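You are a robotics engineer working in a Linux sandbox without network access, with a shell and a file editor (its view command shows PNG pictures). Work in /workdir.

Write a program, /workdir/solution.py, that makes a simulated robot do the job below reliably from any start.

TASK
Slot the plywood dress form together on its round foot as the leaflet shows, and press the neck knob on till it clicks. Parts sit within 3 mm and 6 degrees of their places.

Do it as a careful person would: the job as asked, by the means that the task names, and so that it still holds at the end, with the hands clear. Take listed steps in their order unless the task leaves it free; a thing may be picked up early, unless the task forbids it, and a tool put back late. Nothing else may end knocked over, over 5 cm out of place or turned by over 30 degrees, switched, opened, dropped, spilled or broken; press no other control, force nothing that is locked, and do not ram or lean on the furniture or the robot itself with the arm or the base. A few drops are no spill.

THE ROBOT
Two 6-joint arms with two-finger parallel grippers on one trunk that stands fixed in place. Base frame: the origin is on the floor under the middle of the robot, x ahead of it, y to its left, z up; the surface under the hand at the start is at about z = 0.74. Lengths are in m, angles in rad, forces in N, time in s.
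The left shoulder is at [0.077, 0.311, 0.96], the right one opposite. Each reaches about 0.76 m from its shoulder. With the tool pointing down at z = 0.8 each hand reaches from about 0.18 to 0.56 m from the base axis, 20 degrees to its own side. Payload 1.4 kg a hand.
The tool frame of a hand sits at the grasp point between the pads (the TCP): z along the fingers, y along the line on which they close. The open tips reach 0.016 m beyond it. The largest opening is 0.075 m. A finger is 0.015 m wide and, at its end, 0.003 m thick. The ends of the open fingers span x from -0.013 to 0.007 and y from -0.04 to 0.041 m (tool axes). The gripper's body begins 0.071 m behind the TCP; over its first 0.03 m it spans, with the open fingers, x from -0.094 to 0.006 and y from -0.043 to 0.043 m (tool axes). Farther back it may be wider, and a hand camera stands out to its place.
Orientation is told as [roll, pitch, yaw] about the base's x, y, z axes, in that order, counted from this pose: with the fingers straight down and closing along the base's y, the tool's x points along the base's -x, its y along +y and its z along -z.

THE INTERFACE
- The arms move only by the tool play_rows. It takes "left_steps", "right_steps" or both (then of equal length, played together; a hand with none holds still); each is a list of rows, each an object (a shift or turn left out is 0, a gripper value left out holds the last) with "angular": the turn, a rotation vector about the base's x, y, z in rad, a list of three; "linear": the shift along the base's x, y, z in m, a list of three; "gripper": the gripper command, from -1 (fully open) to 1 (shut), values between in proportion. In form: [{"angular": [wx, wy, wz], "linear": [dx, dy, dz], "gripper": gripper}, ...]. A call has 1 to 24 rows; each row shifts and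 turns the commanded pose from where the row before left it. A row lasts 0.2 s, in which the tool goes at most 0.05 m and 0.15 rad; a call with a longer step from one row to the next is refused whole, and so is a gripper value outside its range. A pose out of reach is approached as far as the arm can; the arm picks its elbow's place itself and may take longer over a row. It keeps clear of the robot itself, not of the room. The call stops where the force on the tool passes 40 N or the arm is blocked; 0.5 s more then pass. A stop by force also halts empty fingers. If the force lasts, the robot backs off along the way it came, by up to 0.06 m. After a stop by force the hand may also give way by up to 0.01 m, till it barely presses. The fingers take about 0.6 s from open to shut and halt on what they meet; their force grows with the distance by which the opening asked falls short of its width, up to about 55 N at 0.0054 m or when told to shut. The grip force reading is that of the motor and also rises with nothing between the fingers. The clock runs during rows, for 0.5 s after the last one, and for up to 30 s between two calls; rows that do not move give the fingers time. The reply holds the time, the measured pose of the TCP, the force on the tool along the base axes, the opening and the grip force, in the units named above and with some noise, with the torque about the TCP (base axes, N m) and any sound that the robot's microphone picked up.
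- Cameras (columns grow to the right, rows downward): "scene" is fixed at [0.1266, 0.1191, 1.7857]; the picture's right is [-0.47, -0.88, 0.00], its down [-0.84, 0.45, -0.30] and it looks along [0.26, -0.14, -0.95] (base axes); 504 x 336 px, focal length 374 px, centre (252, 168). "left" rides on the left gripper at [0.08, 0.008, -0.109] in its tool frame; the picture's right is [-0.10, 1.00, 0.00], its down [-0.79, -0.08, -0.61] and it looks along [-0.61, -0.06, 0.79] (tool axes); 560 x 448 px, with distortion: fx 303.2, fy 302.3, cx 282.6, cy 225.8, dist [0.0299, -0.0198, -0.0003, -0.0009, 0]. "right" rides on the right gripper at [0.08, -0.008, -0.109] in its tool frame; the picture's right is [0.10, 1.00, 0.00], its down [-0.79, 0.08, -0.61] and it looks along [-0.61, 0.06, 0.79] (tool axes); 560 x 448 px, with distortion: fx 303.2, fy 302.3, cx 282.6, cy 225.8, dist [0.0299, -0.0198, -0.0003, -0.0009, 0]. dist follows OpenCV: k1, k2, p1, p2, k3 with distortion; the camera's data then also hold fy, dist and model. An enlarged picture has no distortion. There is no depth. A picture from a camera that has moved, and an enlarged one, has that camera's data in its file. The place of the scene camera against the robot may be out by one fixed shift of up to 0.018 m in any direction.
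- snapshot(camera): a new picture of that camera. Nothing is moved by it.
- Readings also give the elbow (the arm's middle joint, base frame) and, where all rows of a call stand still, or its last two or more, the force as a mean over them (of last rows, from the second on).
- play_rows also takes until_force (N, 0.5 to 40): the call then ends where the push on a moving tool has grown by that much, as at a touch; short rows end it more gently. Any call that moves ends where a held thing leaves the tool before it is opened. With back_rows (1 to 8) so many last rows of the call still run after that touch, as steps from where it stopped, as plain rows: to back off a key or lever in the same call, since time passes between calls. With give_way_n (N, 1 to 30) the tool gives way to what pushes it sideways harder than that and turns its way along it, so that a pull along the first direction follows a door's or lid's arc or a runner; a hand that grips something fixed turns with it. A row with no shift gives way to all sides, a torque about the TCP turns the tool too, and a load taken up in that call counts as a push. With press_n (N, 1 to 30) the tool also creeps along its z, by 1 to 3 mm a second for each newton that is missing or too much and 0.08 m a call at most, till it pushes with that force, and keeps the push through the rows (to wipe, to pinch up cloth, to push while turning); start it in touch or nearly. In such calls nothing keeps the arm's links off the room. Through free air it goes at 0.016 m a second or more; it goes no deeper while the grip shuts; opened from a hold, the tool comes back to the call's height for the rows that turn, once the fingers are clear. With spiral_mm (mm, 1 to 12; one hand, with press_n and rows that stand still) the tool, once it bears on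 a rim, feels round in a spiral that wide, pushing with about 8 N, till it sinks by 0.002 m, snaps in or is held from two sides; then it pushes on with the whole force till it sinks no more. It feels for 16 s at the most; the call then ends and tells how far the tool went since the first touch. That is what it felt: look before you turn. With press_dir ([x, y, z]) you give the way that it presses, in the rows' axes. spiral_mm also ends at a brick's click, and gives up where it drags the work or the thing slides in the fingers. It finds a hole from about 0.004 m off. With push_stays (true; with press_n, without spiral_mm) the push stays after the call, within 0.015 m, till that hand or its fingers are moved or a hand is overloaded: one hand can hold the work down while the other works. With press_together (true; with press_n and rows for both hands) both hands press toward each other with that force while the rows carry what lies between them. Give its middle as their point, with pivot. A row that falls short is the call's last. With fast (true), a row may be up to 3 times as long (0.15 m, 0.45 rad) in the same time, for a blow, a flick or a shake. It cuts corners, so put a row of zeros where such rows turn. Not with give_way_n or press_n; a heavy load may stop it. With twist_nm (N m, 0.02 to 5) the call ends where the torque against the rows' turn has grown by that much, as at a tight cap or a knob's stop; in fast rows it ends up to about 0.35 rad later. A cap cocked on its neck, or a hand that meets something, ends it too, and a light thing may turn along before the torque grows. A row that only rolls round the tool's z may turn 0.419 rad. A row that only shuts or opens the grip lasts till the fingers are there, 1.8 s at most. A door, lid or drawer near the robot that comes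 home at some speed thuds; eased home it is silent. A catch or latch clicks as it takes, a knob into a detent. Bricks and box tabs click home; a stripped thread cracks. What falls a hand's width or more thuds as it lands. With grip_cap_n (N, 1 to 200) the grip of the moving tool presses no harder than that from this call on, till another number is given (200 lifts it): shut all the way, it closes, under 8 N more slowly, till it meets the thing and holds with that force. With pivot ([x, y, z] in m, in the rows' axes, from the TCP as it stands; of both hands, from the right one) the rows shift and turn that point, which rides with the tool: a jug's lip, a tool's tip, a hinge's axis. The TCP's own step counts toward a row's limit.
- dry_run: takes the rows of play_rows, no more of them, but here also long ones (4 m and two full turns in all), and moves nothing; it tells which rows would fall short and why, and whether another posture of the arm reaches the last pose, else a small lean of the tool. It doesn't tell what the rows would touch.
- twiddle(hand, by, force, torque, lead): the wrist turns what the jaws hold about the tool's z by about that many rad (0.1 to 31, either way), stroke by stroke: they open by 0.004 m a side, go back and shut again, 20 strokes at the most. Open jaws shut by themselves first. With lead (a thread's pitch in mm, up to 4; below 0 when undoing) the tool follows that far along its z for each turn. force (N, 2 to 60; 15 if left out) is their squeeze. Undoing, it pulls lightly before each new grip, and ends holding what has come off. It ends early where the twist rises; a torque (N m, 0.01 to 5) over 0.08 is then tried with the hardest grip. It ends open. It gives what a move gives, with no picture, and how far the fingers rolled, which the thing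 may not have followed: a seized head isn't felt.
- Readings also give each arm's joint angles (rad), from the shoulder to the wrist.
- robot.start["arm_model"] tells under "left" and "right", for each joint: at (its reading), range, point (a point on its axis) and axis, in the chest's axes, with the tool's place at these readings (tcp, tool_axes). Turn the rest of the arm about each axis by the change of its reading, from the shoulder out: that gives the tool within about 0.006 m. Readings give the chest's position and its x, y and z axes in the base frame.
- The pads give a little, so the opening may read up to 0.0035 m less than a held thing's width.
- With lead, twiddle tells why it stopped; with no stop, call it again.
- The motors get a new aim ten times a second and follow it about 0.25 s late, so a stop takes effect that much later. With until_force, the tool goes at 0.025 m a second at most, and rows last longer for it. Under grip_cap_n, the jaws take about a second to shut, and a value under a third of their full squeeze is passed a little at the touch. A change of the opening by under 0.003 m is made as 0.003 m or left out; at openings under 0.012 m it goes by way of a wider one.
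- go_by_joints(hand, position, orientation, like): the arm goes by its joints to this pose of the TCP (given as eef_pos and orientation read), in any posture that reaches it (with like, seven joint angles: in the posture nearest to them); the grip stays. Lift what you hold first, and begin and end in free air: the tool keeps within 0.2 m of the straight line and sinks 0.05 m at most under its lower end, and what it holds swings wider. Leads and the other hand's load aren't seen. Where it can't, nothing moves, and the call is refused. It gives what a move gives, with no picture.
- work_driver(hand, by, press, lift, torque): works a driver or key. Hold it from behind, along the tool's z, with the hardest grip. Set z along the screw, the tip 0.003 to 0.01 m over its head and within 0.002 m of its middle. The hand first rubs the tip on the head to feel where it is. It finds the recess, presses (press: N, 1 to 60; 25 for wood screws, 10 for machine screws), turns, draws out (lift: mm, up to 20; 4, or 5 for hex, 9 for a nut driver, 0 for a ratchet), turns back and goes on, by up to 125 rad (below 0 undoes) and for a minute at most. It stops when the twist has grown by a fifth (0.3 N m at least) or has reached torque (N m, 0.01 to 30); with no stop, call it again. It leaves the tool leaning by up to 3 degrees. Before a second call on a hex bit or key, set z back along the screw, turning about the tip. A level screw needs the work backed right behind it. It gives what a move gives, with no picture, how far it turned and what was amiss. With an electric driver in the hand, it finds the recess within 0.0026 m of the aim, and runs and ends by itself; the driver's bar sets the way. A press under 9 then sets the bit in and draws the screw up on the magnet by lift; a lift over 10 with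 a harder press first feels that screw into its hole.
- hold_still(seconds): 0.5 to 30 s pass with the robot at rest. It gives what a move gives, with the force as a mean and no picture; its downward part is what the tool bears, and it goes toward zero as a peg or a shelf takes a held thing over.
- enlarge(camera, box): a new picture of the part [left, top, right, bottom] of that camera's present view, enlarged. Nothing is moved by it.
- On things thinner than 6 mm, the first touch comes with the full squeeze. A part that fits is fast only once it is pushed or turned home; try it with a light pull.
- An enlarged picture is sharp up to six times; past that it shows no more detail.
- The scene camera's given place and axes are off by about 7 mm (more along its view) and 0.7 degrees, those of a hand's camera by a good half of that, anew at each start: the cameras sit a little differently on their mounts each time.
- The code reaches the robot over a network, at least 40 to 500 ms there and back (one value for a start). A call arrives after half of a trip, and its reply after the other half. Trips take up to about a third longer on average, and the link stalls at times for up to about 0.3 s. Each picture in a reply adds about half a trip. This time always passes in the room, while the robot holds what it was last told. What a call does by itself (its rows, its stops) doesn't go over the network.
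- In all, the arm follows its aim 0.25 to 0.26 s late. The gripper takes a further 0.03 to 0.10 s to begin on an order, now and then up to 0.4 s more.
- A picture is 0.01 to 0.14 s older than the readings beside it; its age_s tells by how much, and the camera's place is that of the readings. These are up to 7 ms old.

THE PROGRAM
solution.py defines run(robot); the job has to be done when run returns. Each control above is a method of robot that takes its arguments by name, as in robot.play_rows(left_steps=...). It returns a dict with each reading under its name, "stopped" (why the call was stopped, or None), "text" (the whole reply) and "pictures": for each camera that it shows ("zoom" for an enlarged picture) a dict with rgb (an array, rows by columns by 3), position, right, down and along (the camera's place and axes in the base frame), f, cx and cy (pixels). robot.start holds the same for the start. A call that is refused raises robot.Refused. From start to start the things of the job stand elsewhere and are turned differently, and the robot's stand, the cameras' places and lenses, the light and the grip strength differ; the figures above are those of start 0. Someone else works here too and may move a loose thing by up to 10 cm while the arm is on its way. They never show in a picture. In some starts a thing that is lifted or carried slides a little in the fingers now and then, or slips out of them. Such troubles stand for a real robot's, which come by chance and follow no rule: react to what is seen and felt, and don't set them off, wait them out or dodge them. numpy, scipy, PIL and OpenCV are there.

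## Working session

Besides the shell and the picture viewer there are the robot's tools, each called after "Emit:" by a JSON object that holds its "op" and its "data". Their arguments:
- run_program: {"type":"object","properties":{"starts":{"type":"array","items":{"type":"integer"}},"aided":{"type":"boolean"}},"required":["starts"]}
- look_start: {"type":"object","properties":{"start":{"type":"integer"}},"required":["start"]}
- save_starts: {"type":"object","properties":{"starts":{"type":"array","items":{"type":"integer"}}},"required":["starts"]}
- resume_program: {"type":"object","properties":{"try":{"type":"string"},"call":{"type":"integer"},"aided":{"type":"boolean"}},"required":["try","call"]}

Start 0 reads:
time_s: 0.0
left_eef_pos: [0.2617, 0.4633, 0.9881]
left_orientation: [0.014, -0.002, 0.002]
left_contact_force: [-0.4, 0.6, 0.0]
left_wrist_torque: [0.02, 0.02, 0.02]
left_opening: 0.0751
left_finger_force: 0.0
left_joint angles: [-0.581, 0.079, 0.0, 1.712, 1.342, 1.581, -0.579]
left_elbow: [0.094, 0.3221, 1.2231]
right_eef_pos: [0.261, -0.463, 0.9615]
right_orientation: [-0.012, 0.003, 0.0]
right_contact_force: [-0.1, 0.0, -1.0]
right_wrist_torque: [-0.01, -0.01, -0.02]
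right_opening: 0.0751
right_finger_force: 0.1
right_joint angles: [-0.579, 0.084, 0.0, 1.812, 1.243, 1.583, -0.579]
right_elbow: [0.095, -0.323, 1.2231]
chest position: [-0.0, 0.0001, 0.9601]
chest axes: [[1.0, 0.0, 0.0], [0.0, 1.0, 0.0], [0.0, 0.0, 1.0]]
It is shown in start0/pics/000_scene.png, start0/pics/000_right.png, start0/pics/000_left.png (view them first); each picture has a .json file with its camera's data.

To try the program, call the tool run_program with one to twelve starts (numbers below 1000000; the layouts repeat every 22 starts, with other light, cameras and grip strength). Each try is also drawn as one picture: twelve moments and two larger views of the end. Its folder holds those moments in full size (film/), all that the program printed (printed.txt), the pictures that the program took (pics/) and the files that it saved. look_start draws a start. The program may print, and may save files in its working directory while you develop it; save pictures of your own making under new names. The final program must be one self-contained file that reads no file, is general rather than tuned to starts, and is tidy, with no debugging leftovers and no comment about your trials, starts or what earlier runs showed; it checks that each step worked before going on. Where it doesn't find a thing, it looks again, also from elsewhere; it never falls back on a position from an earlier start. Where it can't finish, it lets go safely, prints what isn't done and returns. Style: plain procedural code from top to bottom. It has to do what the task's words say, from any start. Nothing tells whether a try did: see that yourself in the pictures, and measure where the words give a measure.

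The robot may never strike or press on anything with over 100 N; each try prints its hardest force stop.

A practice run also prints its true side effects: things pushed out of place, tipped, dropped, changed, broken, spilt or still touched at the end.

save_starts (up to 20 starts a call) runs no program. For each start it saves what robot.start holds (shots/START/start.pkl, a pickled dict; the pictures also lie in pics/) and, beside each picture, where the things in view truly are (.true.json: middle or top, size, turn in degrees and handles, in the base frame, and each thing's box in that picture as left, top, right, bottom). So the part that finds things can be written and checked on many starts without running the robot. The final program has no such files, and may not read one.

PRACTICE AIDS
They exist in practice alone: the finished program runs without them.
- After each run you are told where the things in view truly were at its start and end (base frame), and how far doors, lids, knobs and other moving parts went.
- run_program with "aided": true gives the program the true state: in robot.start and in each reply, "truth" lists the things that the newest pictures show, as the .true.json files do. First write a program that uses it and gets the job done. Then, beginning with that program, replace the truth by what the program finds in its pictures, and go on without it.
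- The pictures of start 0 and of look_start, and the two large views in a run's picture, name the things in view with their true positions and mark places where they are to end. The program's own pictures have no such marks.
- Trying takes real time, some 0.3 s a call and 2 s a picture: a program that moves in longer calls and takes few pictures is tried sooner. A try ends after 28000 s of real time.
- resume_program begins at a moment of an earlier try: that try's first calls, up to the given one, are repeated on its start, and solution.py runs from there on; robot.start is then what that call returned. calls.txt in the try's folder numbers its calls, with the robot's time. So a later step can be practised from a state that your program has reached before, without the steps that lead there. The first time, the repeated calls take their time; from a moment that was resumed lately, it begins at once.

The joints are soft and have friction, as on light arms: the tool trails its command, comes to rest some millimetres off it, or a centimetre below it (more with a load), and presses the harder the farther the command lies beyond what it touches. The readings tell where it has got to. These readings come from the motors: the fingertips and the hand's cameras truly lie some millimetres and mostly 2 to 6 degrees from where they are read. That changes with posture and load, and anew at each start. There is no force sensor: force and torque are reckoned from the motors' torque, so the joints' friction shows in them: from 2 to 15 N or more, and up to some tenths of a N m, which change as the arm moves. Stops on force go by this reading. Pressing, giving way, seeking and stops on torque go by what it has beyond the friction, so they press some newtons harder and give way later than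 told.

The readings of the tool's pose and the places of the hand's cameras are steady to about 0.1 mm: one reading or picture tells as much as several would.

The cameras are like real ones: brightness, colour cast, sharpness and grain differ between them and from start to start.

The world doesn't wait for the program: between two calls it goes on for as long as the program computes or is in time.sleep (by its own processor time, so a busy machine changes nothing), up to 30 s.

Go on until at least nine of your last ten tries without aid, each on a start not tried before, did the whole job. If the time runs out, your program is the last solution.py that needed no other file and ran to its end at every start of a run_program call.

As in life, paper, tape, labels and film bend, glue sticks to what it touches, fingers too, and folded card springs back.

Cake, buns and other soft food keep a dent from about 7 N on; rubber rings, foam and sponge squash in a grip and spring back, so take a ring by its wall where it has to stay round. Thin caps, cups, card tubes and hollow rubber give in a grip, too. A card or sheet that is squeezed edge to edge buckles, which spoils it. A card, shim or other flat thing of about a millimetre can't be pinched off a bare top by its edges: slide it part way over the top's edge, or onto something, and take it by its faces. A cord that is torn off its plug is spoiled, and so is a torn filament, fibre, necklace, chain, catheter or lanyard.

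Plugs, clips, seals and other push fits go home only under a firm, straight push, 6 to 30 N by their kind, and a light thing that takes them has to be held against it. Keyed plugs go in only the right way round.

```bash
cd /workdir; ls -laR . | head -50; cat start0/pics/*.json; nproc; free -g; python3 -c "import numpy, scipy, cv2, PIL; print(numpy.__version__, scipy.__version__, cv2.__version__, PIL.__version__)"; python3 --version
```

```text
.:
total 16
drwxr-xr-x  4 agent agent 4096 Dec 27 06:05 .
drwxr-xr-x 22 root  root  4096 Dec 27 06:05 ..
drwxr-xr-x  2 agent agent 4096 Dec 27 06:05 pics
drwxr-xr-x  3 agent agent 4096 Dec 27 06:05 start0

./pics:
total 8
drwxr-xr-x 2 agent agent 4096 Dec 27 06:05 .
drwxr-xr-x 4 agent agent 4096 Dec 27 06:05 ..

./start0:
total 12
drwxr-xr-x 3 agent agent 4096 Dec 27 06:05 .
drwxr-xr-x 4 agent agent 4096 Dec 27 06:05 ..
drwxr-xr-x 2 agent agent 4096 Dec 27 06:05 pics

./start0/pics:
total 800
drwxr-xr-x 2 agent agent   4096 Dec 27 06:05 .
drwxr-xr-x 3 agent agent   4096 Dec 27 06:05 ..
-rw-r--r-- 1 agent agent    277 Jan  1  1970 000_left.json
-rw-r--r-- 1 agent agent 294856 Jan  1  1970 000_left.png
-rw-r--r-- 1 agent agent    278 Jan  1  1970 000_right.json
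-rw-r--r-- 1 agent agent 247063 Jan  1  1970 000_right.png
-rw-r--r-- 1 agent agent    199 Jan  1  1970 000_scene.json
-rw-r--r-- 1 agent agent 250182 Jan  1  1970 000_scene.png
{"position": [0.1805, 0.4698, 1.0985], "right": [0.0941, 0.9955, 0.0141], "down": [0.7865, -0.083, 0.612], "along": [0.6103, -0.0464, -0.7908], "f": 303.2, "cx": 282.6, "cy": 225.8, "fy": 302.3, "dist": [0.0299, -0.0198, -0.0003, -0.0009, 0], "model": "radial", "age_s": 0.115}{"position": [0.1824, -0.469, 1.0715], "right": [-0.0996, 0.995, -0.0114], "down": [0.7893, 0.0859, 0.6079], "along": [0.6058, 0.0516, -0.7939], "f": 303.2, "cx": 282.6, "cy": 225.8, "fy": 302.3, "dist": [0.0299, -0.0198, -0.0003, -0.0009, 0], "model": "radial", "age_s": 0.101}{"position": [0.1266, 0.1191, 1.7857], "right": [-0.4732, -0.8809, 0.0], "down": [-0.8407, 0.4516, -0.2986], "along": [0.2631, -0.1413, -0.9544], "f": 373.7, "cx": 252.0, "cy": 168.0, "age_s": 0.109}2
               total        used        free      shared  buff/cache   available
Mem:               3           0           3           0           0           3
Swap:              0           0           0
2.3.5 1.16.1 4.12.0 12.3.0
Python 3.13.15
```

View /workdir/start0/pics/000_scene.png

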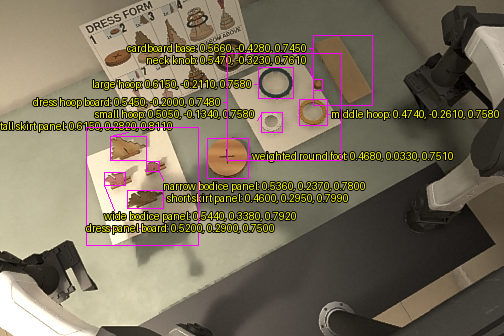

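View /workdir/start0/pics/000_right.png

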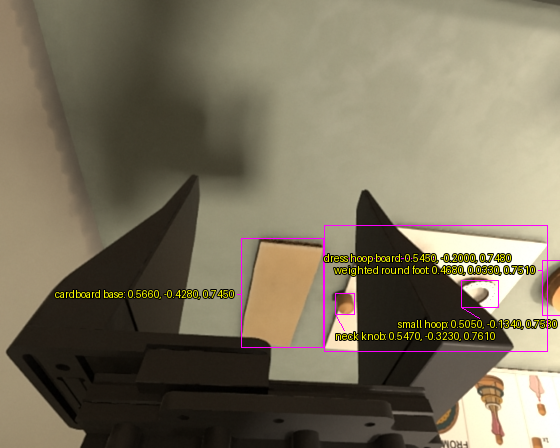

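View /workdir/start0/pics/000_left.png

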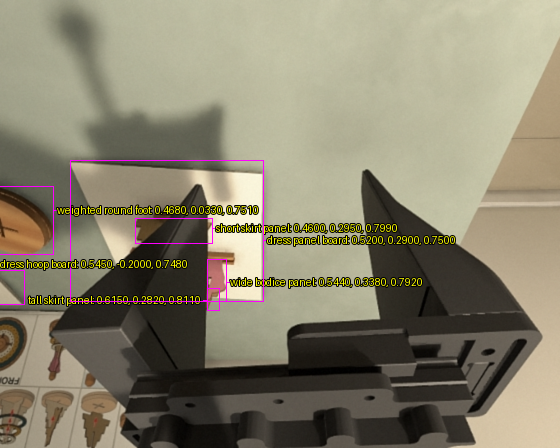

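Emit:
{"op": "save_starts", "data": {"starts": [0,1,2,3,4,5,6,7,8,9,10,11,12,13,14,15,16,17,18,19]}}

```text
shots/0: start.pkl, pics/000_scene.true.json, pics/000_right.true.json, pics/000_left.true.json
shots/1: start.pkl, pics/000_scene.true.json, pics/000_right.true.json, pics/000_left.true.json
shots/2: start.pkl, pics/000_scene.true.json, pics/000_right.true.json, pics/000_left.true.json
shots/3: start.pkl, pics/000_scene.true.json, pics/000_right.true.json, pics/000_left.true.json
shots/4: start.pkl, pics/000_scene.true.json, pics/000_right.true.json, pics/000_left.true.json
shots/5: start.pkl, pics/000_scene.true.json, pics/000_right.true.json, pics/000_left.true.json
shots/6: start.pkl, pics/000_scene.true.json, pics/000_right.true.json, pics/000_left.true.json
shots/7: start.pkl, pics/000_scene.true.json, pics/000_right.true.json, pics/000_left.true.json
shots/8: start.pkl, pics/000_scene.true.json, pics/000_right.true.json, pics/000_left.true.json
shots/9: start.pkl, pics/000_scene.true.json, pics/000_right.true.json, pics/000_left.true.json
shots/10: start.pkl, pics/000_scene.true.json, pics/000_right.true.json, pics/000_left.true.json
shots/11: start.pkl, pics/000_scene.true.json, pics/000_right.true.json, pics/000_left.true.json
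shots/12: start.pkl, pics/000_scene.true.json, pics/000_right.true.json, pics/000_left.true.json
shots/13: start.pkl, pics/000_scene.true.json, pics/000_right.true.json, pics/000_left.true.json
shots/14: start.pkl, pics/000_scene.true.json, pics/000_right.true.json, pics/000_left.true.json
shots/15: start.pkl, pics/000_scene.true.json, pics/000_right.true.json, pics/000_left.true.json
shots/16: start.pkl, pics/000_scene.true.json, pics/000_right.true.json, pics/000_left.true.json
shots/17: start.pkl, pics/000_scene.true.json, pics/000_right.true.json, pics/000_left.true.json
shots/18: start.pkl, pics/000_scene.true.json, pics/000_right.true.json, pics/000_left.true.json
shots/19: start.pkl, pics/000_scene.true.json, pics/000_right.true.json, pics/000_left.true.json
```

```bash
cd /workdir; ls shots shots/0 shots/0/pics; cat shots/0/pics/*scene.true.json; python3 -c "
import pickle
d=pickle.load(open('shots/0/start.pkl','rb'))
for k,v in d.items():
    if k=='pictures':
        for c,p in v.items(): print(c,{a:(b if a!='rgb' else b.shape) for a,b in p.items()})
    else: print(k,v)
"
```

```text
shots:
0
1
10
11
12
13
14
15
16
17
18
19
2
3
4
5
6
7
8
9

shots/0:
pics
start.pkl

shots/0/pics:
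000_left.json
000_left.png
000_left.true.json
000_right.json
000_right.png
000_right.true.json
000_scene.json
000_scene.png
000_scene.true.json
{"time_s": 0.0, "things": [{"name": "weighted round foot", "centre": [0.468, 0.033, 0.751], "size": [0.12, 0.12, 0.022], "yaw": 66.0, "tilt": 0, "foot_top_z": [0.74, 0.762], "box": [207, 138, 248, 178]}, {"name": "short skirt panel", "centre": [0.46, 0.295, 0.799], "size": [0.106, 0.004, 0.102], "yaw": -95.0, "tilt": 0, "foot_top_z": [0.748, 0.85], "box": [127, 190, 163, 208]}, {"name": "tall skirt panel", "centre": [0.615, 0.282, 0.811], "size": [0.106, 0.004, 0.126], "yaw": -95.0, "tilt": 0, "foot_top_z": [0.748, 0.874], "box": [110, 136, 146, 160]}, {"name": "wide bodice panel", "centre": [0.544, 0.338, 0.792], "size": [0.054, 0.004, 0.088], "yaw": -95.0, "tilt": 0, "foot_top_z": [0.748, 0.836], "box": [104, 172, 125, 185]}, {"name": "narrow bodice panel", "centre": [0.536, 0.237, 0.78], "size": [0.039, 0.004, 0.064], "yaw": -95.0, "tilt": 0, "foot_top_z": [0.748, 0.812], "box": [146, 161, 159, 171]}, {"name": "large hoop", "centre": [0.615, -0.211, 0.758], "size": [0.108, 0.108, 0.004], "yaw": -91.0, "tilt": 0, "foot_top_z": [0.756, 0.76], "box": [258, 67, 293, 98]}, {"name": "middle hoop", "centre": [0.474, -0.261, 0.758], "size": [0.086, 0.086, 0.004], "yaw": -91.0, "tilt": 0, "foot_top_z": [0.756, 0.76], "box": [299, 99, 327, 125]}, {"name": "small hoop", "centre": [0.505, -0.134, 0.758], "size": [0.064, 0.064, 0.004], "yaw": -91.0, "tilt": 0, "foot_top_z": [0.756, 0.76], "box": [261, 112, 282, 132]}, {"name": "neck knob", "centre": [0.547, -0.323, 0.761], "size": [0.026, 0.026, 0.027], "yaw": -170.0, "tilt": 0, "foot_top_z": [0.748, 0.775], "box": [313, 79, 322, 90]}, {"name": "cardboard base", "centre": [0.566, -0.428, 0.745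], "size": [0.106, 0.238, 0.01], "yaw": 91.0, "tilt": 0, "foot_top_z": [0.74, 0.75], "box": [313, 35, 372, 105]}, {"name": "dress panel board", "centre": [0.52, 0.29, 0.75], "size": [0.25, 0.28, 0.02], "yaw": -95.0, "tilt": 0, "foot_top_z": [0.74, 0.76], "box": [86, 127, 198, 245]}, {"name": "dress hoop board", "centre": [0.545, -0.2, 0.748], "size": [0.25, 0.28, 0.016], "yaw": -91.0, "tilt": 0, "foot_top_z": [0.74, 0.756], "box": [227, 53, 341, 160]}]}stopped None
text time_s: 0.0
left_eef_pos: [0.2617, 0.4633, 0.9881]
left_orientation: [0.014, -0.002, 0.002]
left_contact_force: [-0.4, 0.6, 0.0]
left_wrist_torque: [0.02, 0.02, 0.02]
left_opening: 0.0751
left_finger_force: 0.0
left_joint angles: [-0.581, 0.079, 0.0, 1.712, 1.342, 1.581, -0.579]
left_elbow: [0.094, 0.3221, 1.2231]
right_eef_pos: [0.261, -0.463, 0.9615]
right_orientation: [-0.012, 0.003, 0.0]
right_contact_force: [-0.1, 0.0, -1.0]
right_wrist_torque: [-0.01, -0.01, -0.02]
right_opening: 0.0751
right_finger_force: 0.1
right_joint angles: [-0.579, 0.084, 0.0, 1.812, 1.243, 1.583, -0.579]
right_elbow: [0.095, -0.323, 1.2231]
chest position: [-0.0, 0.0001, 0.9601]
chest axes: [[1.0, 0.0, 0.0], [0.0, 1.0, 0.0], [0.0, 0.0, 1.0]]
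time_s 0.0
left_eef_pos [0.2617, 0.4633, 0.9881]
left_orientation [0.014, -0.002, 0.002]
left_contact_force [-0.4, 0.6, 0.0]
left_wrist_torque [0.02, 0.02, 0.02]
left_opening 0.0751
left_finger_force 0.0
left_joint angles [-0.581, 0.079, 0.0, 1.712, 1.342, 1.581, -0.579]
left_elbow [0.094, 0.3221, 1.2231]
right_eef_pos [0.261, -0.463, 0.9615]
right_orientation [-0.012, 0.003, 0.0]
right_contact_force [-0.1, 0.0, -1.0]
right_wrist_torque [-0.01, -0.01, -0.02]
right_opening 0.0751
right_finger_force 0.1
right_joint angles [-0.579, 0.084, 0.0, 1.812, 1.243, 1.583, -0.579]
right_elbow [0.095, -0.323, 1.2231]
chest position [-0.0, 0.0001, 0.9601]
chest axes [[1.0, 0.0, 0.0], [0.0, 1.0, 0.0], [0.0, 0.0, 1.0]]
scene {'position': array([0.1266, 0.1191, 1.7857]), 'right': array([-0.4732, -0.8809,  0.    ]), 'down': array([-0.8407,  0.4516, -0.2986]), 'along': array([ 0.2631, -0.1413, -0.9544]), 'f': 373.7, 'cx': 252.0, 'cy': 168.0, 'age_s': 0.109, 'rgb': (336, 504, 3)}
right {'position': array([ 0.1824, -0.469 ,  1.0715]), 'right': array([-0.0996,  0.995 , -0.0114]), 'down': array([0.7893, 0.0859, 0.6079]), 'along': array([ 0.6058,  0.0516, -0.7939]), 'f': 303.2, 'cx': 282.6, 'cy': 225.8, 'fy': 302.3, 'dist': array([ 0.0299, -0.0198, -0.0003, -0.0009,  0.    ]), 'model': 'radial', 'age_s': 0.101, 'rgb': (448, 560, 3)}
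left {'position': array([0.1805, 0.4698, 1.0985]), 'right': array([0.0941, 0.9955, 0.0141]), 'down': array([ 0.7865, -0.083 ,  0.612 ]), 'along': array([ 0.6103, -0.0464, -0.7908]), 'f': 303.2, 'cx': 282.6, 'cy': 225.8, 'fy': 302.3, 'dist': array([ 0.0299, -0.0198, -0.0003, -0.0009,  0.    ]), 'model': 'radial', 'age_s': 0.115, 'rgb': (448, 560, 3)}
arm_model {'left': {'at': [-0.5805, 0.07854, 0.0, 1.71164, 1.34286, 1.58162, -0.5791], 'range': [[-2.58309, 3.01942], [-1.53589, 2.05949], [0.0, 0.0], [0.03491, 3.05433], [-1.53589, 1.53589], [0.03491, 3.10669], [-2.05949, 2.05949]], 'point': [[0.06, 0.3, -0.0409], [0.0767, 0.3109, 0.0], [0.0767, 0.3109, 0.0], [0.094, 0.3223, 0.2632], [0.3049, 0.4606, 0.2684], [0.3385, 0.4826, 0.1948], [0.3055, 0.4615, 0.1591]], 'axis': [[0.0, 0.0, -1.0], [-0.5485, 0.8362, 0.0], [0.0, 0.0, 0.0], [-0.5485, 0.8362, 0.0], [-0.5485, 0.8362, 0.0], [0.8362, 0.5484, 0.0085], [-0.0012, -0.0137, 0.9999]], 'slides': [False, False, False, False, False, False, False], 'tcp': [0.2616, 0.4632, 0.0281], 'tool_axes': [[-1.0, -0.0015, -0.0012], [-0.0015, 0.9999, 0.0137], [0.0012, 0.0137, -0.9999]]}, 'right': {'at': [-0.57997, 0.08412, 0.0, 1.81148, 1.24285, 1.58284, -0.58015], 'range': [[-2.58309, 3.01942], [-1.53589, 2.05949], [0.0, 0.0], [0.03491, 3.05433], [-1.53589, 1.53589], [0.03491, 3.10669], [-2.05949, 2.05949]], 'point': [[0.06, -0.3, -0.0409], [0.0767, -0.3109, 0.0], [0.0767, -0.3109, 0.0], [0.0953, -0.3231, 0.2631], [0.3055, -0.4608, 0.2417], [0.3387, -0.4826, 0.1678], [0.3056, -0.4614, 0.1324]], 'axis': [[0.0, 0.0, 1.0], [0.548, 0.8365, 0.0], [0.0, 0.0, 0.0], [0.548, 0.8365, 0.0], [0.548, 0.8365, 0.0], [-0.8365, 0.548, -0.003], [-0.0041, -0.0118, -0.9999]], 'slides': [False, False, False, False, False, False, False], 'tcp': [0.261, -0.4629, 0.0016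], 'tool_axes': [[-1.0, 0.0, 0.0041], [-0.0001, 0.9999, -0.0118], [-0.0041, -0.0118, -0.9999]]}}
```

```bash
cd /workdir; cat > solution.py <<'EOF'
def run(robot):
    for box in ([70,0,250,110],[75,0,165,60],[140,0,230,60],[100,40,190,100],[160,30,250,90],[80,120,200,250],[100,130,170,190],[110,170,180,215],[195,130,260,185],[250,55,340,140],[300,70,335,100]):
        r = robot.enlarge(camera="scene", box=box)
        print(r["text"], {k:(v.shape if k=='rgb' else v) for k,v in r["pictures"]["zoom"].items()})
    print([m for m in dir(robot) if not m.startswith('_')])
EOF
```

```text
(no output)
```

Emit:
{"op": "run_program", "data": {"starts": [0], "aided": true}}

```text
start 0: the program ran to its end; ended at 8 s after 11 calls; force stops 0; side effects: none; picture: runs/002_start0/film.png
truly, at the start (base frame, m): weighted round foot middle [0.468, 0.033, 0.751], turned 66.0 degrees; short skirt panel middle [0.46, 0.295, 0.799], turned -95.0 degrees; tall skirt panel middle [0.615, 0.282, 0.811], turned -95.0 degrees; wide bodice panel middle [0.544, 0.338, 0.792], turned -95.0 degrees; narrow bodice panel middle [0.536, 0.237, 0.78], turned -95.0 degrees; large hoop middle [0.615, -0.211, 0.758], turned -91.0 degrees; middle hoop middle [0.474, -0.261, 0.758], turned -91.0 degrees; small hoop middle [0.505, -0.134, 0.758], turned -91.0 degrees; neck knob middle [0.547, -0.323, 0.761], turned -170.0 degrees; cardboard base middle [0.566, -0.428, 0.745], turned 91.0 degrees; dress panel board middle [0.52, 0.29, 0.75], turned -95.0 degrees; dress hoop board middle [0.545, -0.2, 0.748], turned -91.0 degrees
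truly, at the end (base frame, m): weighted round foot middle [0.468, 0.033, 0.751], turned 66.0 degrees; short skirt panel middle [0.46, 0.295, 0.799], turned -95.0 degrees; tall skirt panel middle [0.615, 0.282, 0.811], turned -95.0 degrees; wide bodice panel middle [0.544, 0.338, 0.792], turned -95.0 degrees; narrow bodice panel middle [0.536, 0.237, 0.78], turned -95.0 degrees; large hoop middle [0.615, -0.211, 0.758], turned -91.0 degrees; middle hoop middle [0.474, -0.261, 0.758], turned -91.0 degrees; small hoop middle [0.505, -0.134, 0.758], turned -91.0 degrees; neck knob middle [0.547, -0.323, 0.761], turned -170.0 degrees; cardboard base middle [0.566, -0.428, 0.745], turned 91.0 degrees; dress panel board middle [0.52, 0.29, 0.75], turned -95.0 degrees; dress hoop board middle [0.545, -0.2, 0.748], turned -91.0 degrees
2, 'cy': 940.8, 'age_s': 0.122, 'rgb': (336, 504, 3)}
5.60 times; it has an f, cx and cy of its own {'position': array([0.1266, 0.1191, 1.7857]), 'right': array([-0.4732, -0.8809,  0.    ]), 'down': array([-0.8407,  0.4516, -0.2986]), 'along': array([ 0.2631, -0.1413, -0.9544]), 'f': 2092.6, 'cx': 851.2, 'cy': 716.8, 'age_s': 0.117, 'rgb': (336, 504, 3)}
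5.60 times; it has an f, cx and cy of its own {'position': array([0.1266, 0.1191, 1.7857]), 'right': array([-0.4732, -0.8809,  0.    ]), 'down': array([-0.8407,  0.4516, -0.2986]), 'along': array([ 0.2631, -0.1413, -0.9544]), 'f': 2092.6, 'cx': 515.2, 'cy': 772.8, 'age_s': 0.105, 'rgb': (336, 504, 3)}
2.58 times; it has an f, cx and cy of its own {'position': array([0.1266, 0.1191, 1.7857]), 'right': array([-0.4732, -0.8809,  0.    ]), 'down': array([-0.8407,  0.4516, -0.2986]), 'along': array([ 0.2631, -0.1413, -0.9544]), 'f': 965.8, 'cx': 541.5, 'cy': 124.1, 'age_s': 0.104, 'rgb': (336, 504, 3)}
5.60 times; it has an f, cx and cy of its own {'position': array([0.1266, 0.1191, 1.7857]), 'right': array([-0.4732, -0.8809,  0.    ]), 'down': array([-0.8407,  0.4516, -0.2986]), 'along': array([ 0.2631, -0.1413, -0.9544]), 'f': 2092.6, 'cx': 907.2, 'cy': 212.8, 'age_s': 0.125, 'rgb': (336, 504, 3)}
7.20 times; it has an f, cx and cy of its own {'position': array([0.1266, 0.1191, 1.7857]), 'right': array([-0.4732, -0.8809,  0.    ]), 'down': array([-0.8407,  0.4516, -0.2986]), 'along': array([ 0.2631, -0.1413, -0.9544]), 'f': 2690.4, 'cx': 1022.4, 'cy': -8.4, 'age_s': 0.123, 'rgb': (336, 504, 3)}
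6.11 times; it has an f, cx and cy of its own {'position': array([0.1266, 0.1191, 1.7857]), 'right': array([-0.4732, -0.8809,  0.    ]), 'down': array([-0.8407,  0.4516, -0.2986]), 'along': array([ 0.2631, -0.1413, -0.9544]), 'f': 2282.8, 'cx': 401.7, 'cy': 232.1, 'age_s': 0.118, 'rgb': (336, 504, 3)}
3.95 times; it has an f, cx and cy of its own {'position': array([0.1266, 0.1191, 1.7857]), 'right': array([-0.4732, -0.8809,  0.    ]), 'down': array([-0.8407,  0.4516, -0.2986]), 'along': array([ 0.2631, -0.1413, -0.9544]), 'f': 1477.1, 'cx': 82.0, 'cy': 446.7, 'age_s': 0.103, 'rgb': (336, 504, 3)}
11.20 times; it has an f, cx and cy of its own {'position': array([0.1266, 0.1191, 1.7857]), 'right': array([-0.4732, -0.8809,  0.    ]), 'down': array([-0.8407,  0.4516, -0.2986]), 'along': array([ 0.2631, -0.1413, -0.9544]), 'f': 4185.1, 'cx': -481.6, 'cy': 1097.6, 'age_s': 0.101, 'rgb': (336, 504, 3)}
['Refused', 'start']
```

```bash
cd /workdir; ls -R runs/002_start0; cat runs/002_start0/calls.txt; python3 -c "
from PIL import Image
import glob
fs=sorted(glob.glob('runs/002_start0/pics/*zoom*.png'))
print(fs)
ims=[Image.open(f) for f in fs]
W=Image.new('RGB',(504*3,336*2))
for i,im in enumerate(ims[:5]): W.paste(im,((i%3)*504,(i//3)*336))
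W.save('pics/a.png')
W=Image.new('RGB',(504*3,336*2))
for i,im in enumerate(ims[5:]): W.paste(im,((i%3)*504,(i//3)*336))
W.save('pics/b.png')
"
```

```text
runs/002_start0:
calls.txt
film
film.png
pics
printed.txt
solution.py

runs/002_start0/film:
00_0s.png
01_0s.png
02_0s.png
03_5s.png
04_5s.png
05_5s.png
06_5s.png
07_5s.png
08_5s.png
09_8s.png
10_8s.png
11_8s.png

runs/002_start0/pics:
000_left.json
000_left.png
000_right.json
000_right.png
000_scene.json
000_scene.png
001_zoom.json
001_zoom.png
002_zoom.json
002_zoom.png
003_zoom.json
003_zoom.png
004_zoom.json
004_zoom.png
005_zoom.json
005_zoom.png
006_zoom.json
006_zoom.png
007_zoom.json
007_zoom.png
008_zoom.json
008_zoom.png
010_zoom.json
010_zoom.png
011_zoom.json
011_zoom.png
012_zoom.json
012_zoom.png
1 0.3 s enlarge
2 1.0 s enlarge
3 1.7 s enlarge
4 2.5 s enlarge
5 3.2 s enlarge
6 3.9 s enlarge
7 4.6 s enlarge
8 5.4 s enlarge
9 6.1 s enlarge
10 6.9 s enlarge
11 7.6 s enlarge
['runs/002_start0/pics/001_zoom.png', 'runs/002_start0/pics/002_zoom.png', 'runs/002_start0/pics/003_zoom.png', 'runs/002_start0/pics/004_zoom.png', 'runs/002_start0/pics/005_zoom.png', 'runs/002_start0/pics/006_zoom.png', 'runs/002_start0/pics/007_zoom.png', 'runs/002_start0/pics/008_zoom.png', 'runs/002_start0/pics/010_zoom.png', 'runs/002_start0/pics/011_zoom.png', 'runs/002_start0/pics/012_zoom.png']
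```

View /workdir/pics/a.png

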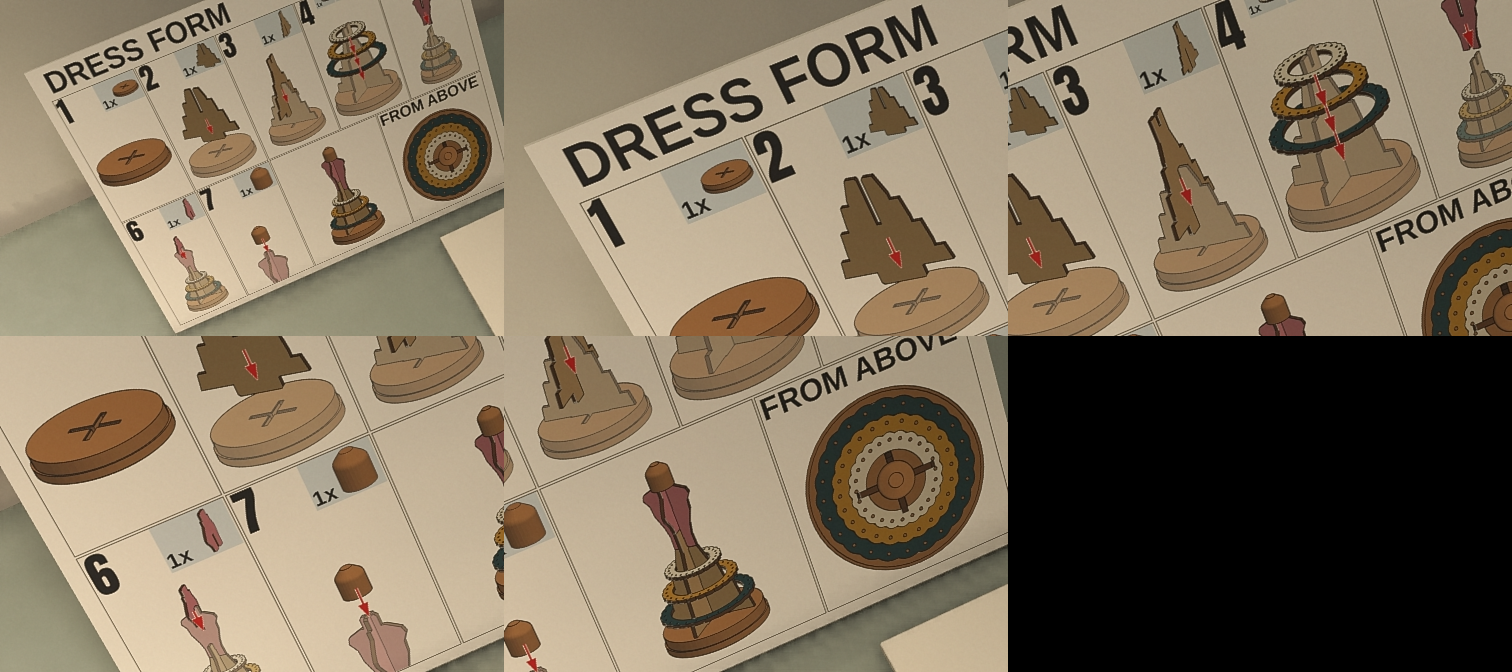

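View /workdir/pics/b.png

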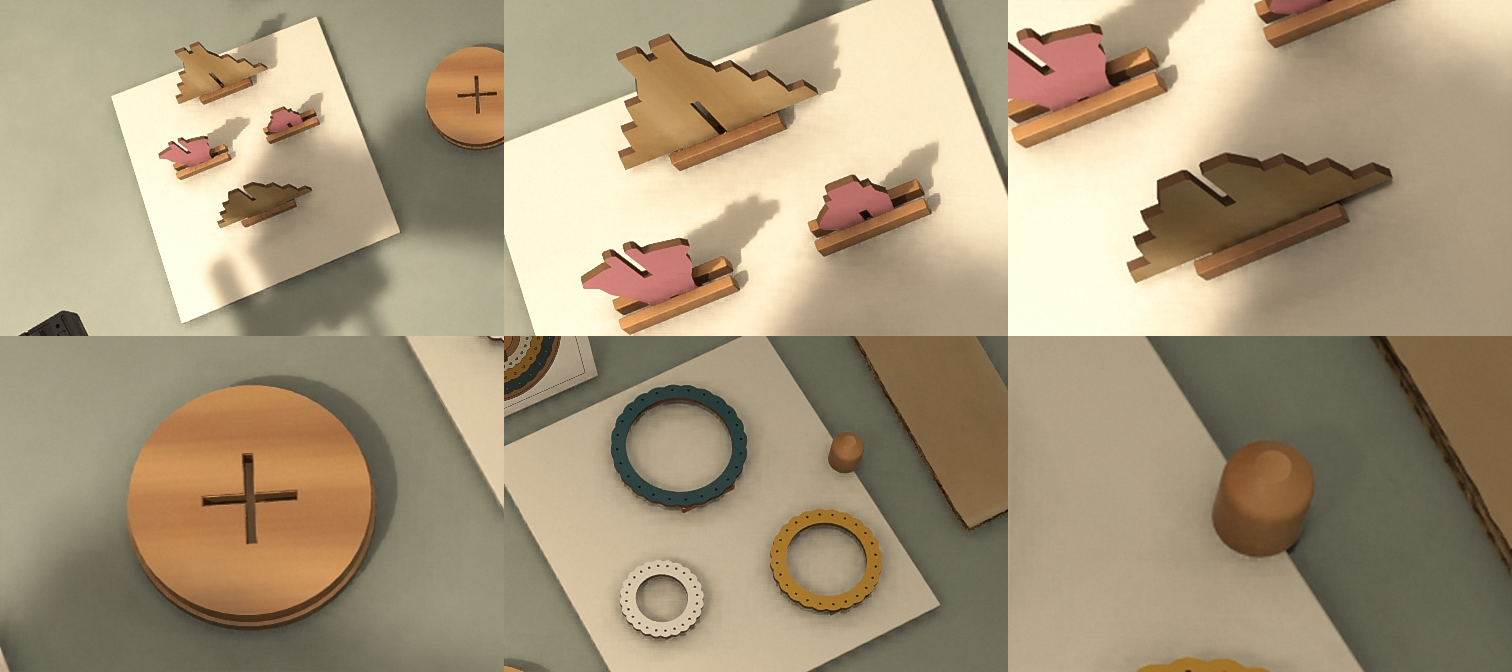

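View /workdir/runs/002_start0/film.png

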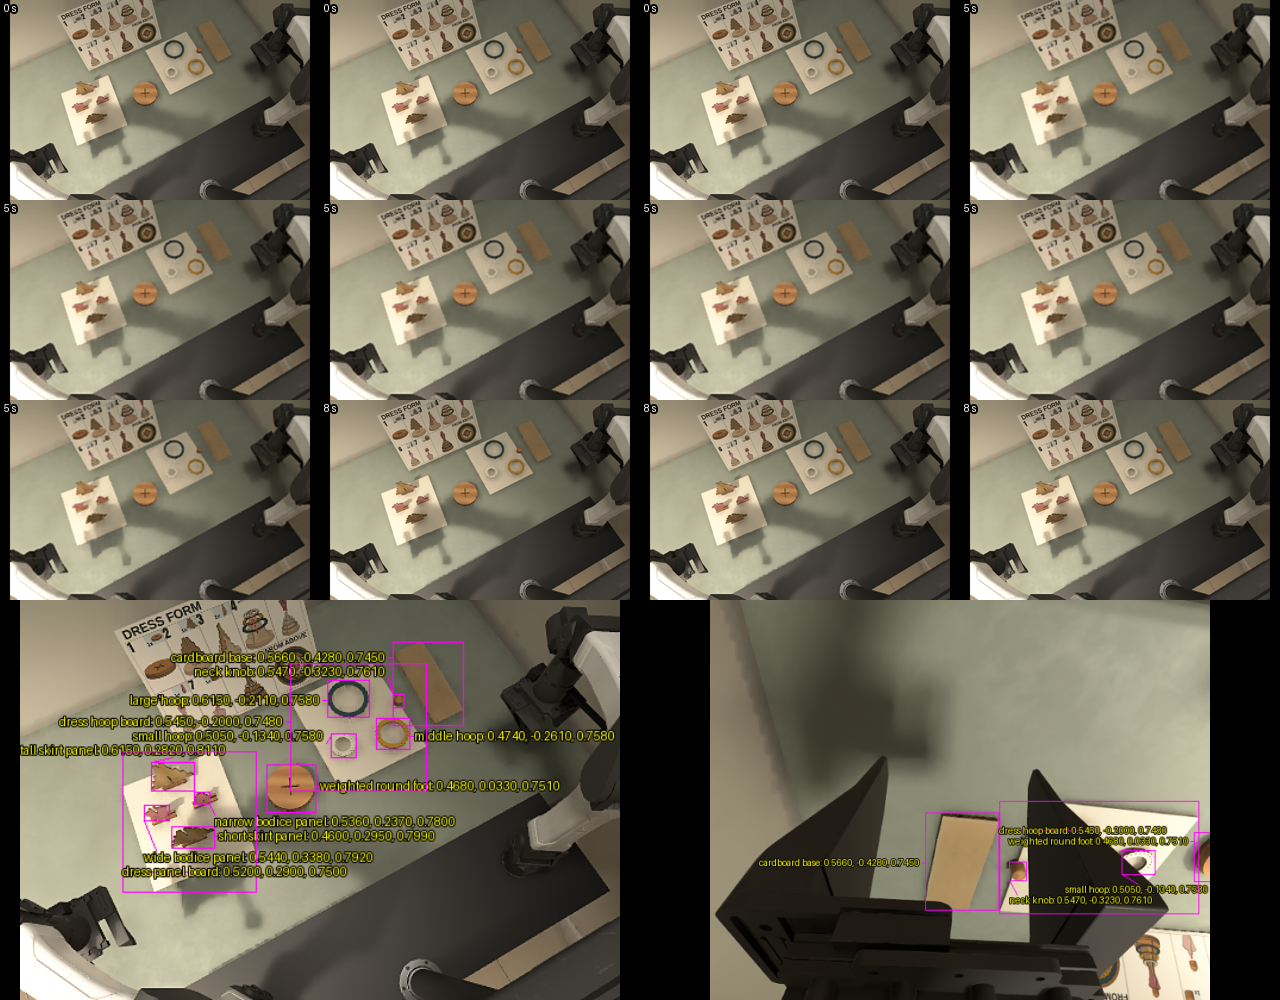

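```bash
cd /workdir; python3 -c "
from PIL import Image
import json,pickle
import numpy as np
for part in range(2):
    W=Image.new('RGB',(504*3,336*4))
    for i in range(10):
        s=part*10+i
        d=pickle.load(open(f'shots/{s}/start.pkl','rb'))
        W.paste(Image.fromarray(d['pictures']['scene']['rgb']),((i%3)*504,(i//3)*336))
    W.save(f'pics/all{part}.png')
for s in range(20):
    t=json.load(open(f'shots/{s}/pics/000_scene.true.json'))
    d=pickle.load(open(f'shots/{s}/start.pkl','rb'))
    print(s, d['pictures']['scene']['position'], d['pictures']['scene']['f'], d['left_eef_pos'], d['right_eef_pos'], d['chest position'])
    print('   ',' | '.join(''.join(w[0] for w in x['name'].split())+' %.3f %.3f %.3f %d'%(*x['centre'],x['yaw']) for x in t['things']))
"; python3 -c "
import json
seen=set()
for s in range(20):
    t=json.load(open(f'/workdir/shots/{s}/pics/000_scene.true.json'))
    for x in t['things']:
        k=(x['name'],tuple(x['size']),tuple(x['foot_top_z']))
        seen.add(k)
for k in sorted(seen): print(k)
"
```

```text
0 [0.1266 0.1191 1.7857] 373.7 [0.2617, 0.4633, 0.9881] [0.261, -0.463, 0.9615] [-0.0, 0.0001, 0.9601]
    wrf 0.468 0.033 0.751 66 | ssp 0.460 0.295 0.799 -95 | tsp 0.615 0.282 0.811 -95 | wbp 0.544 0.338 0.792 -95 | nbp 0.536 0.237 0.780 -95 | lh 0.615 -0.211 0.758 -91 | mh 0.474 -0.261 0.758 -91 | sh 0.505 -0.134 0.758 -91 | nk 0.547 -0.323 0.761 -170 | cb 0.566 -0.428 0.745 91 | dpb 0.520 0.290 0.750 -95 | dhb 0.545 -0.200 0.748 -91
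1 [ 0.29   -0.1772  1.7409] 390.1 [0.2484, 0.4825, 0.9621] [0.3205, -0.0901, 0.9622] [0.0, -0.0, 0.96]
    wrf 0.498 0.056 0.751 1 | ssp 0.470 0.281 0.799 -93 | tsp 0.625 0.272 0.811 -93 | wbp 0.553 0.327 0.792 -93 | nbp 0.547 0.225 0.780 -93 | lh 0.600 -0.214 0.758 -91 | mh 0.459 -0.264 0.758 -91 | sh 0.491 -0.137 0.758 -91 | nk 0.564 -0.043 0.753 168 | dhb 0.530 -0.203 0.748 -91 | dpb 0.530 0.278 0.750 -93
2 [ 0.1874 -0.1046  1.8128] 300.6 [0.2573, 0.471, 1.0138] [0.2682, -0.4581, 0.9609] [0.0, -0.0001, 0.96]
    wrf 0.538 0.026 0.751 -83 | ssp 0.438 0.265 0.799 -81 | tsp 0.591 0.290 0.811 -81 | wbp 0.508 0.327 0.792 -81 | nbp 0.525 0.227 0.780 -81 | lh 0.618 -0.216 0.758 -91 | mh 0.478 -0.267 0.758 -91 | sh 0.509 -0.140 0.758 -91 | nk 0.465 -0.198 0.761 -95 | cb 0.496 -0.439 0.745 89 | dpb 0.497 0.275 0.750 -81 | dhb 0.548 -0.206 0.748 -91
3 [0.3053 0.2155 1.7632] 461.6 [0.3644, 0.2392, 0.9625] [0.2873, -0.4264, 0.9971] [-0.0001, -0.0002, 0.96]
    wrf 0.466 0.088 0.751 70 | ssp 0.474 0.344 0.799 -101 | tsp 0.626 0.313 0.811 -101 | wbp 0.562 0.377 0.792 -101 | nbp 0.542 0.278 0.780 -101 | lh 0.610 -0.165 0.758 -90 | mh 0.470 -0.217 0.758 -90 | sh 0.500 -0.090 0.758 -90 | nk 0.444 -0.017 0.757 72 | dpb 0.532 0.332 0.750 -101 | cb 0.578 -0.386 0.745 81 | dhb 0.540 -0.155 0.748 -90
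4 [ 0.1018 -0.0178  1.7902] 362.0 [0.2501, 0.4754, 1.0125] [0.2715, -0.4493, 0.9978] [-0.0001, 0.0002, 0.9599]
    wrf 0.578 0.062 0.751 7 | ssp 0.442 0.299 0.799 -84 | tsp 0.596 0.316 0.811 -84 | wbp 0.516 0.358 0.792 -84 | nbp 0.527 0.257 0.780 -84 | lh 0.610 -0.165 0.758 -90 | mh 0.470 -0.217 0.758 -90 | sh 0.500 -0.090 0.758 -90 | nk 0.551 -0.274 0.761 84 | cb 0.575 -0.397 0.745 71 | dpb 0.502 0.306 0.750 -84
5 [ 0.0917 -0.0227  1.7866] 364.6 [0.2755, 0.4463, 0.9607] [0.2454, -0.4769, 1.0146] [0.0001, 0.0001, 0.9601]
    wrf 0.565 -0.014 0.751 -140 | ssp 0.467 0.247 0.799 -91 | tsp 0.622 0.243 0.811 -91 | wbp 0.548 0.295 0.792 -91 | nbp 0.546 0.194 0.780 -91 | lh 0.610 -0.265 0.758 -90 | mh 0.470 -0.317 0.758 -90 | sh 0.500 -0.190 0.758 -90 | nk 0.566 -0.375 0.761 -32 | cb 0.522 -0.495 0.745 78 | dpb 0.527 0.245 0.750 -91
6 [0.2715 0.7803 1.4863] 461.6 [0.2302, 0.4953, 0.9911] [0.2864, -0.4261, 0.9997] [0.0001, -0.0, 0.9599]
    wrf 0.461 0.086 0.751 167 | ssp 0.456 0.322 0.799 -89 | tsp 0.611 0.323 0.811 -89 | wbp 0.536 0.373 0.792 -89 | nbp 0.537 0.271 0.780 -89 | lh 0.610 -0.165 0.758 -90 | mh 0.470 -0.217 0.758 -90 | sh 0.500 -0.090 0.758 -90 | nk 0.441 0.007 0.753 156 | cb 0.516 -0.401 0.745 75 | dpb 0.516 0.322 0.750 -89
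7 [ 0.18   -0.0998  1.8172] 284.1 [0.2417, 0.4906, 0.9821] [0.2799, -0.4356, 0.9602] [-0.0001, -0.0, 0.96]
    wrf 0.487 0.070 0.751 27 | ssp 0.449 0.313 0.799 -73 | tsp 0.597 0.358 0.811 -73 | wbp 0.511 0.384 0.792 -73 | nbp 0.540 0.287 0.780 -73 | lh 0.622 -0.167 0.758 -90 | mh 0.482 -0.219 0.758 -90 | sh 0.512 -0.092 0.758 -90 | nk 0.363 -0.184 0.753 105 | cb 0.539 -0.407 0.745 100 | dpb 0.506 0.331 0.750 -73 | dhb 0.552 -0.157 0.748 -90
8 [ 0.2226 -0.1076  1.8262] 392.5 [0.2656, 0.4615, 1.0087] [0.2593, -0.4664, 0.9611] [-0.0001, -0.0001, 0.9599]
    wrf 0.518 0.025 0.751 -72 | ssp 0.455 0.262 0.799 -91 | tsp 0.610 0.258 0.811 -91 | wbp 0.536 0.310 0.792 -91 | nbp 0.533 0.209 0.780 -91 | lh 0.610 -0.215 0.758 -90 | mh 0.470 -0.267 0.758 -90 | sh 0.500 -0.140 0.758 -90 | nk 0.554 -0.306 0.761 139 | cb 0.498 -0.429 0.745 100 | dpb 0.515 0.261 0.750 -91 | dhb 0.540 -0.205 0.748 -90
9 [0.1455 0.4178 2.048 ] 461.6 [0.2645, 0.4553, 0.9867] [0.3486, -0.1838, 0.9625] [0.0, -0.0001, 0.96]
    wrf 0.476 0.000 0.751 -79 | ssp 0.457 0.272 0.799 -88 | tsp 0.612 0.277 0.811 -88 | wbp 0.536 0.325 0.792 -88 | nbp 0.539 0.223 0.780 -88 | lh 0.616 -0.223 0.758 -90 | mh 0.476 -0.274 0.758 -90 | sh 0.507 -0.147 0.758 -90 | nk 0.571 -0.312 0.761 -125 | dhb 0.546 -0.212 0.748 -90 | cb 0.503 -0.433 0.745 79 | dpb 0.517 0.274 0.750 -88
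10 [ 0.2941 -0.4867  1.5572] 325.5 [0.2604, 0.4655, 0.9606] [0.254, -0.0948, 1.0182] [0.0, -0.0001, 0.96]
    wrf 0.531 0.041 0.751 -117 | ssp 0.469 0.301 0.799 -100 | tsp 0.622 0.273 0.811 -100 | wbp 0.557 0.336 0.792 -100 | nbp 0.539 0.236 0.780 -100 | lh 0.605 -0.212 0.758 -89 | mh 0.466 -0.266 0.758 -89 | sh 0.494 -0.139 0.758 -89 | nk 0.362 -0.289 0.753 -15 | dpb 0.528 0.290 0.750 -100 | dhb 0.535 -0.203 0.748 -89
11 [1.8890e-01 2.0000e-04 1.8282e+00] 369.2 [0.2666, 0.4582, 0.9621] [0.2582, -0.4702, 1.0269] [0.0, -0.0, 0.9601]
    wrf 0.470 0.026 0.751 142 | ssp 0.454 0.256 0.799 -91 | tsp 0.609 0.252 0.811 -91 | wbp 0.535 0.304 0.792 -91 | nbp 0.533 0.202 0.780 -91 | lh 0.610 -0.215 0.758 -90 | mh 0.470 -0.267 0.758 -90 | sh 0.500 -0.140 0.758 -90 | nk 0.588 -0.327 0.761 -84 | dpb 0.514 0.254 0.750 -91 | cb 0.584 -0.457 0.745 74
12 [0.2342 0.299  1.7463] 445.1 [0.2507, 0.4769, 1.019] [0.3157, -0.1066, 0.9628] [-0.0003, -0.0, 0.96]
    wrf 0.541 0.037 0.751 -66 | ssp 0.489 0.301 0.799 -92 | tsp 0.644 0.296 0.811 -92 | wbp 0.571 0.348 0.792 -92 | nbp 0.567 0.247 0.780 -92 | lh 0.610 -0.215 0.758 -90 | mh 0.470 -0.267 0.758 -90 | sh 0.500 -0.140 0.758 -90 | nk 0.413 -0.135 0.761 79 | dhb 0.540 -0.205 0.748 -90 | cb 0.480 -0.423 0.745 89 | dpb 0.549 0.299 0.750 -92
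13 [0.1908 0.0381 1.8254] 373.1 [0.2511, 0.4769, 1.0151] [0.2743, -0.4509, 0.9616] [-0.0, -0.0002, 0.9598]
    wrf 0.498 0.033 0.751 -30 | ssp 0.474 0.296 0.799 -95 | tsp 0.629 0.283 0.811 -95 | wbp 0.558 0.339 0.792 -95 | nbp 0.550 0.238 0.780 -95 | lh 0.610 -0.215 0.758 -90 | mh 0.470 -0.267 0.758 -90 | sh 0.500 -0.140 0.758 -90 | nk 0.327 -0.117 0.753 -85 | cb 0.576 -0.457 0.745 61 | dhb 0.540 -0.205 0.748 -90 | dpb 0.534 0.291 0.750 -95
14 [0.1198 0.5466 1.6004] 337.8 [0.2549, 0.4709, 0.9612] [0.2681, -0.4565, 0.963] [0.0, -0.0001, 0.96]
    wrf 0.516 0.042 0.751 130 | ssp 0.476 0.292 0.799 -90 | tsp 0.631 0.292 0.811 -90 | wbp 0.556 0.342 0.792 -90 | nbp 0.556 0.241 0.780 -90 | lh 0.610 -0.220 0.758 -92 | mh 0.468 -0.267 0.758 -92 | sh 0.502 -0.141 0.758 -92 | nk 0.361 -0.235 0.753 -76 | cb 0.549 -0.461 0.745 77 | dpb 0.536 0.292 0.750 -90 | dhb 0.540 -0.207 0.748 -92
15 [0.1569 0.0705 1.8201] 389.6 [0.2147, 0.5123, 0.9617] [0.2965, -0.407, 0.9584] [-0.0001, 0.0, 0.9601]
    wrf 0.468 0.153 0.751 -106 | ssp 0.485 0.387 0.799 -91 | tsp 0.640 0.383 0.811 -91 | wbp 0.566 0.435 0.792 -91 | nbp 0.564 0.333 0.780 -91 | lh 0.610 -0.115 0.758 -90 | mh 0.470 -0.167 0.758 -90 | sh 0.500 -0.040 0.758 -90 | nk 0.408 -0.055 0.761 2 | cb 0.618 -0.344 0.745 103 | dpb 0.545 0.385 0.750 -91 | dhb 0.540 -0.105 0.748 -90
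16 [0.2139 0.0611 1.8237] 349.4 [0.2542, 0.4706, 0.9608] [0.2693, -0.4563, 0.9616] [0.0001, -0.0001, 0.9598]
    wrf 0.470 0.014 0.751 9 | ssp 0.454 0.270 0.799 -92 | tsp 0.609 0.263 0.811 -92 | wbp 0.536 0.316 0.792 -92 | nbp 0.532 0.215 0.780 -92 | lh 0.610 -0.215 0.758 -90 | mh 0.470 -0.267 0.758 -90 | sh 0.500 -0.140 0.758 -90 | nk 0.405 -0.114 0.761 19 | dpb 0.514 0.267 0.750 -92 | cb 0.621 -0.436 0.745 95 | dhb 0.540 -0.205 0.748 -90
17 [0.2261 0.047  1.8305] 437.5 [0.2496, 0.4763, 0.9622] [0.2713, -0.4467, 0.9597] [-0.0, -0.0, 0.9602]
    wrf 0.522 0.036 0.751 -94 | ssp 0.471 0.279 0.799 -91 | tsp 0.626 0.277 0.811 -91 | wbp 0.552 0.328 0.792 -91 | nbp 0.550 0.226 0.780 -91 | lh 0.610 -0.215 0.758 -90 | mh 0.470 -0.267 0.758 -90 | sh 0.500 -0.140 0.758 -90 | nk 0.520 -0.081 0.761 -91 | cb 0.566 -0.461 0.745 90 | dpb 0.531 0.278 0.750 -91 | dhb 0.540 -0.205 0.748 -90
18 [0.1942 0.1291 1.8054] 280.9 [0.2534, 0.4697, 0.9625] [0.2693, -0.4565, 0.9634] [0.0, -0.0001, 0.9601]
    wrf 0.576 0.028 0.751 -31 | ssp 0.469 0.255 0.799 -90 | tsp 0.624 0.256 0.811 -90 | wbp 0.548 0.305 0.792 -90 | nbp 0.549 0.204 0.780 -90 | lh 0.610 -0.215 0.758 -90 | mh 0.470 -0.267 0.758 -90 | sh 0.500 -0.140 0.758 -90 | nk 0.411 -0.115 0.761 -156 | cb 0.540 -0.424 0.745 94 | dpb 0.529 0.255 0.750 -90 | dhb 0.540 -0.205 0.748 -90
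19 [0.1139 0.4484 1.674 ] 334.6 [0.2488, 0.4783, 1.0032] [0.2752, -0.4487, 1.0135] [-0.0002, 0.0, 0.96]
    wrf 0.586 0.057 0.751 4 | ssp 0.446 0.296 0.799 -90 | tsp 0.601 0.295 0.811 -90 | wbp 0.526 0.345 0.792 -90 | nbp 0.525 0.244 0.780 -90 | lh 0.610 -0.215 0.758 -90 | mh 0.470 -0.267 0.758 -90 | sh 0.500 -0.140 0.758 -90 | nk 0.386 -0.134 0.757 8 | cb 0.562 -0.449 0.745 102 | dpb 0.506 0.295 0.750 -90 | dhb 0.540 -0.205 0.748 -90
('cardboard base', (0.106, 0.238, 0.01), (0.74, 0.75))
('dress hoop board', (0.25, 0.28, 0.016), (0.74, 0.756))
('dress panel board', (0.25, 0.28, 0.02), (0.74, 0.76))
('large hoop', (0.108, 0.108, 0.004), (0.756, 0.76))
('middle hoop', (0.086, 0.086, 0.004), (0.756, 0.76))
('narrow bodice panel', (0.039, 0.004, 0.064), (0.748, 0.812))
('neck knob', (0.026, 0.026, 0.027), (0.731, 0.775))
('neck knob', (0.026, 0.026, 0.027), (0.733, 0.773))
('neck knob', (0.026, 0.026, 0.027), (0.738, 0.768))
('neck knob', (0.026, 0.026, 0.027), (0.739, 0.775))
('neck knob', (0.026, 0.026, 0.027), (0.739, 0.776))
('neck knob', (0.026, 0.026, 0.027), (0.74, 0.767))
('neck knob', (0.026, 0.026, 0.027), (0.748, 0.775))
('short skirt panel', (0.106, 0.004, 0.102), (0.748, 0.85))
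('small hoop', (0.064, 0.064, 0.004), (0.756, 0.76))
('tall skirt panel', (0.106, 0.004, 0.126), (0.748, 0.874))
('weighted round foot', (0.12, 0.12, 0.022), (0.74, 0.762))
('wide bodice panel', (0.054, 0.004, 0.088), (0.748, 0.836))
```

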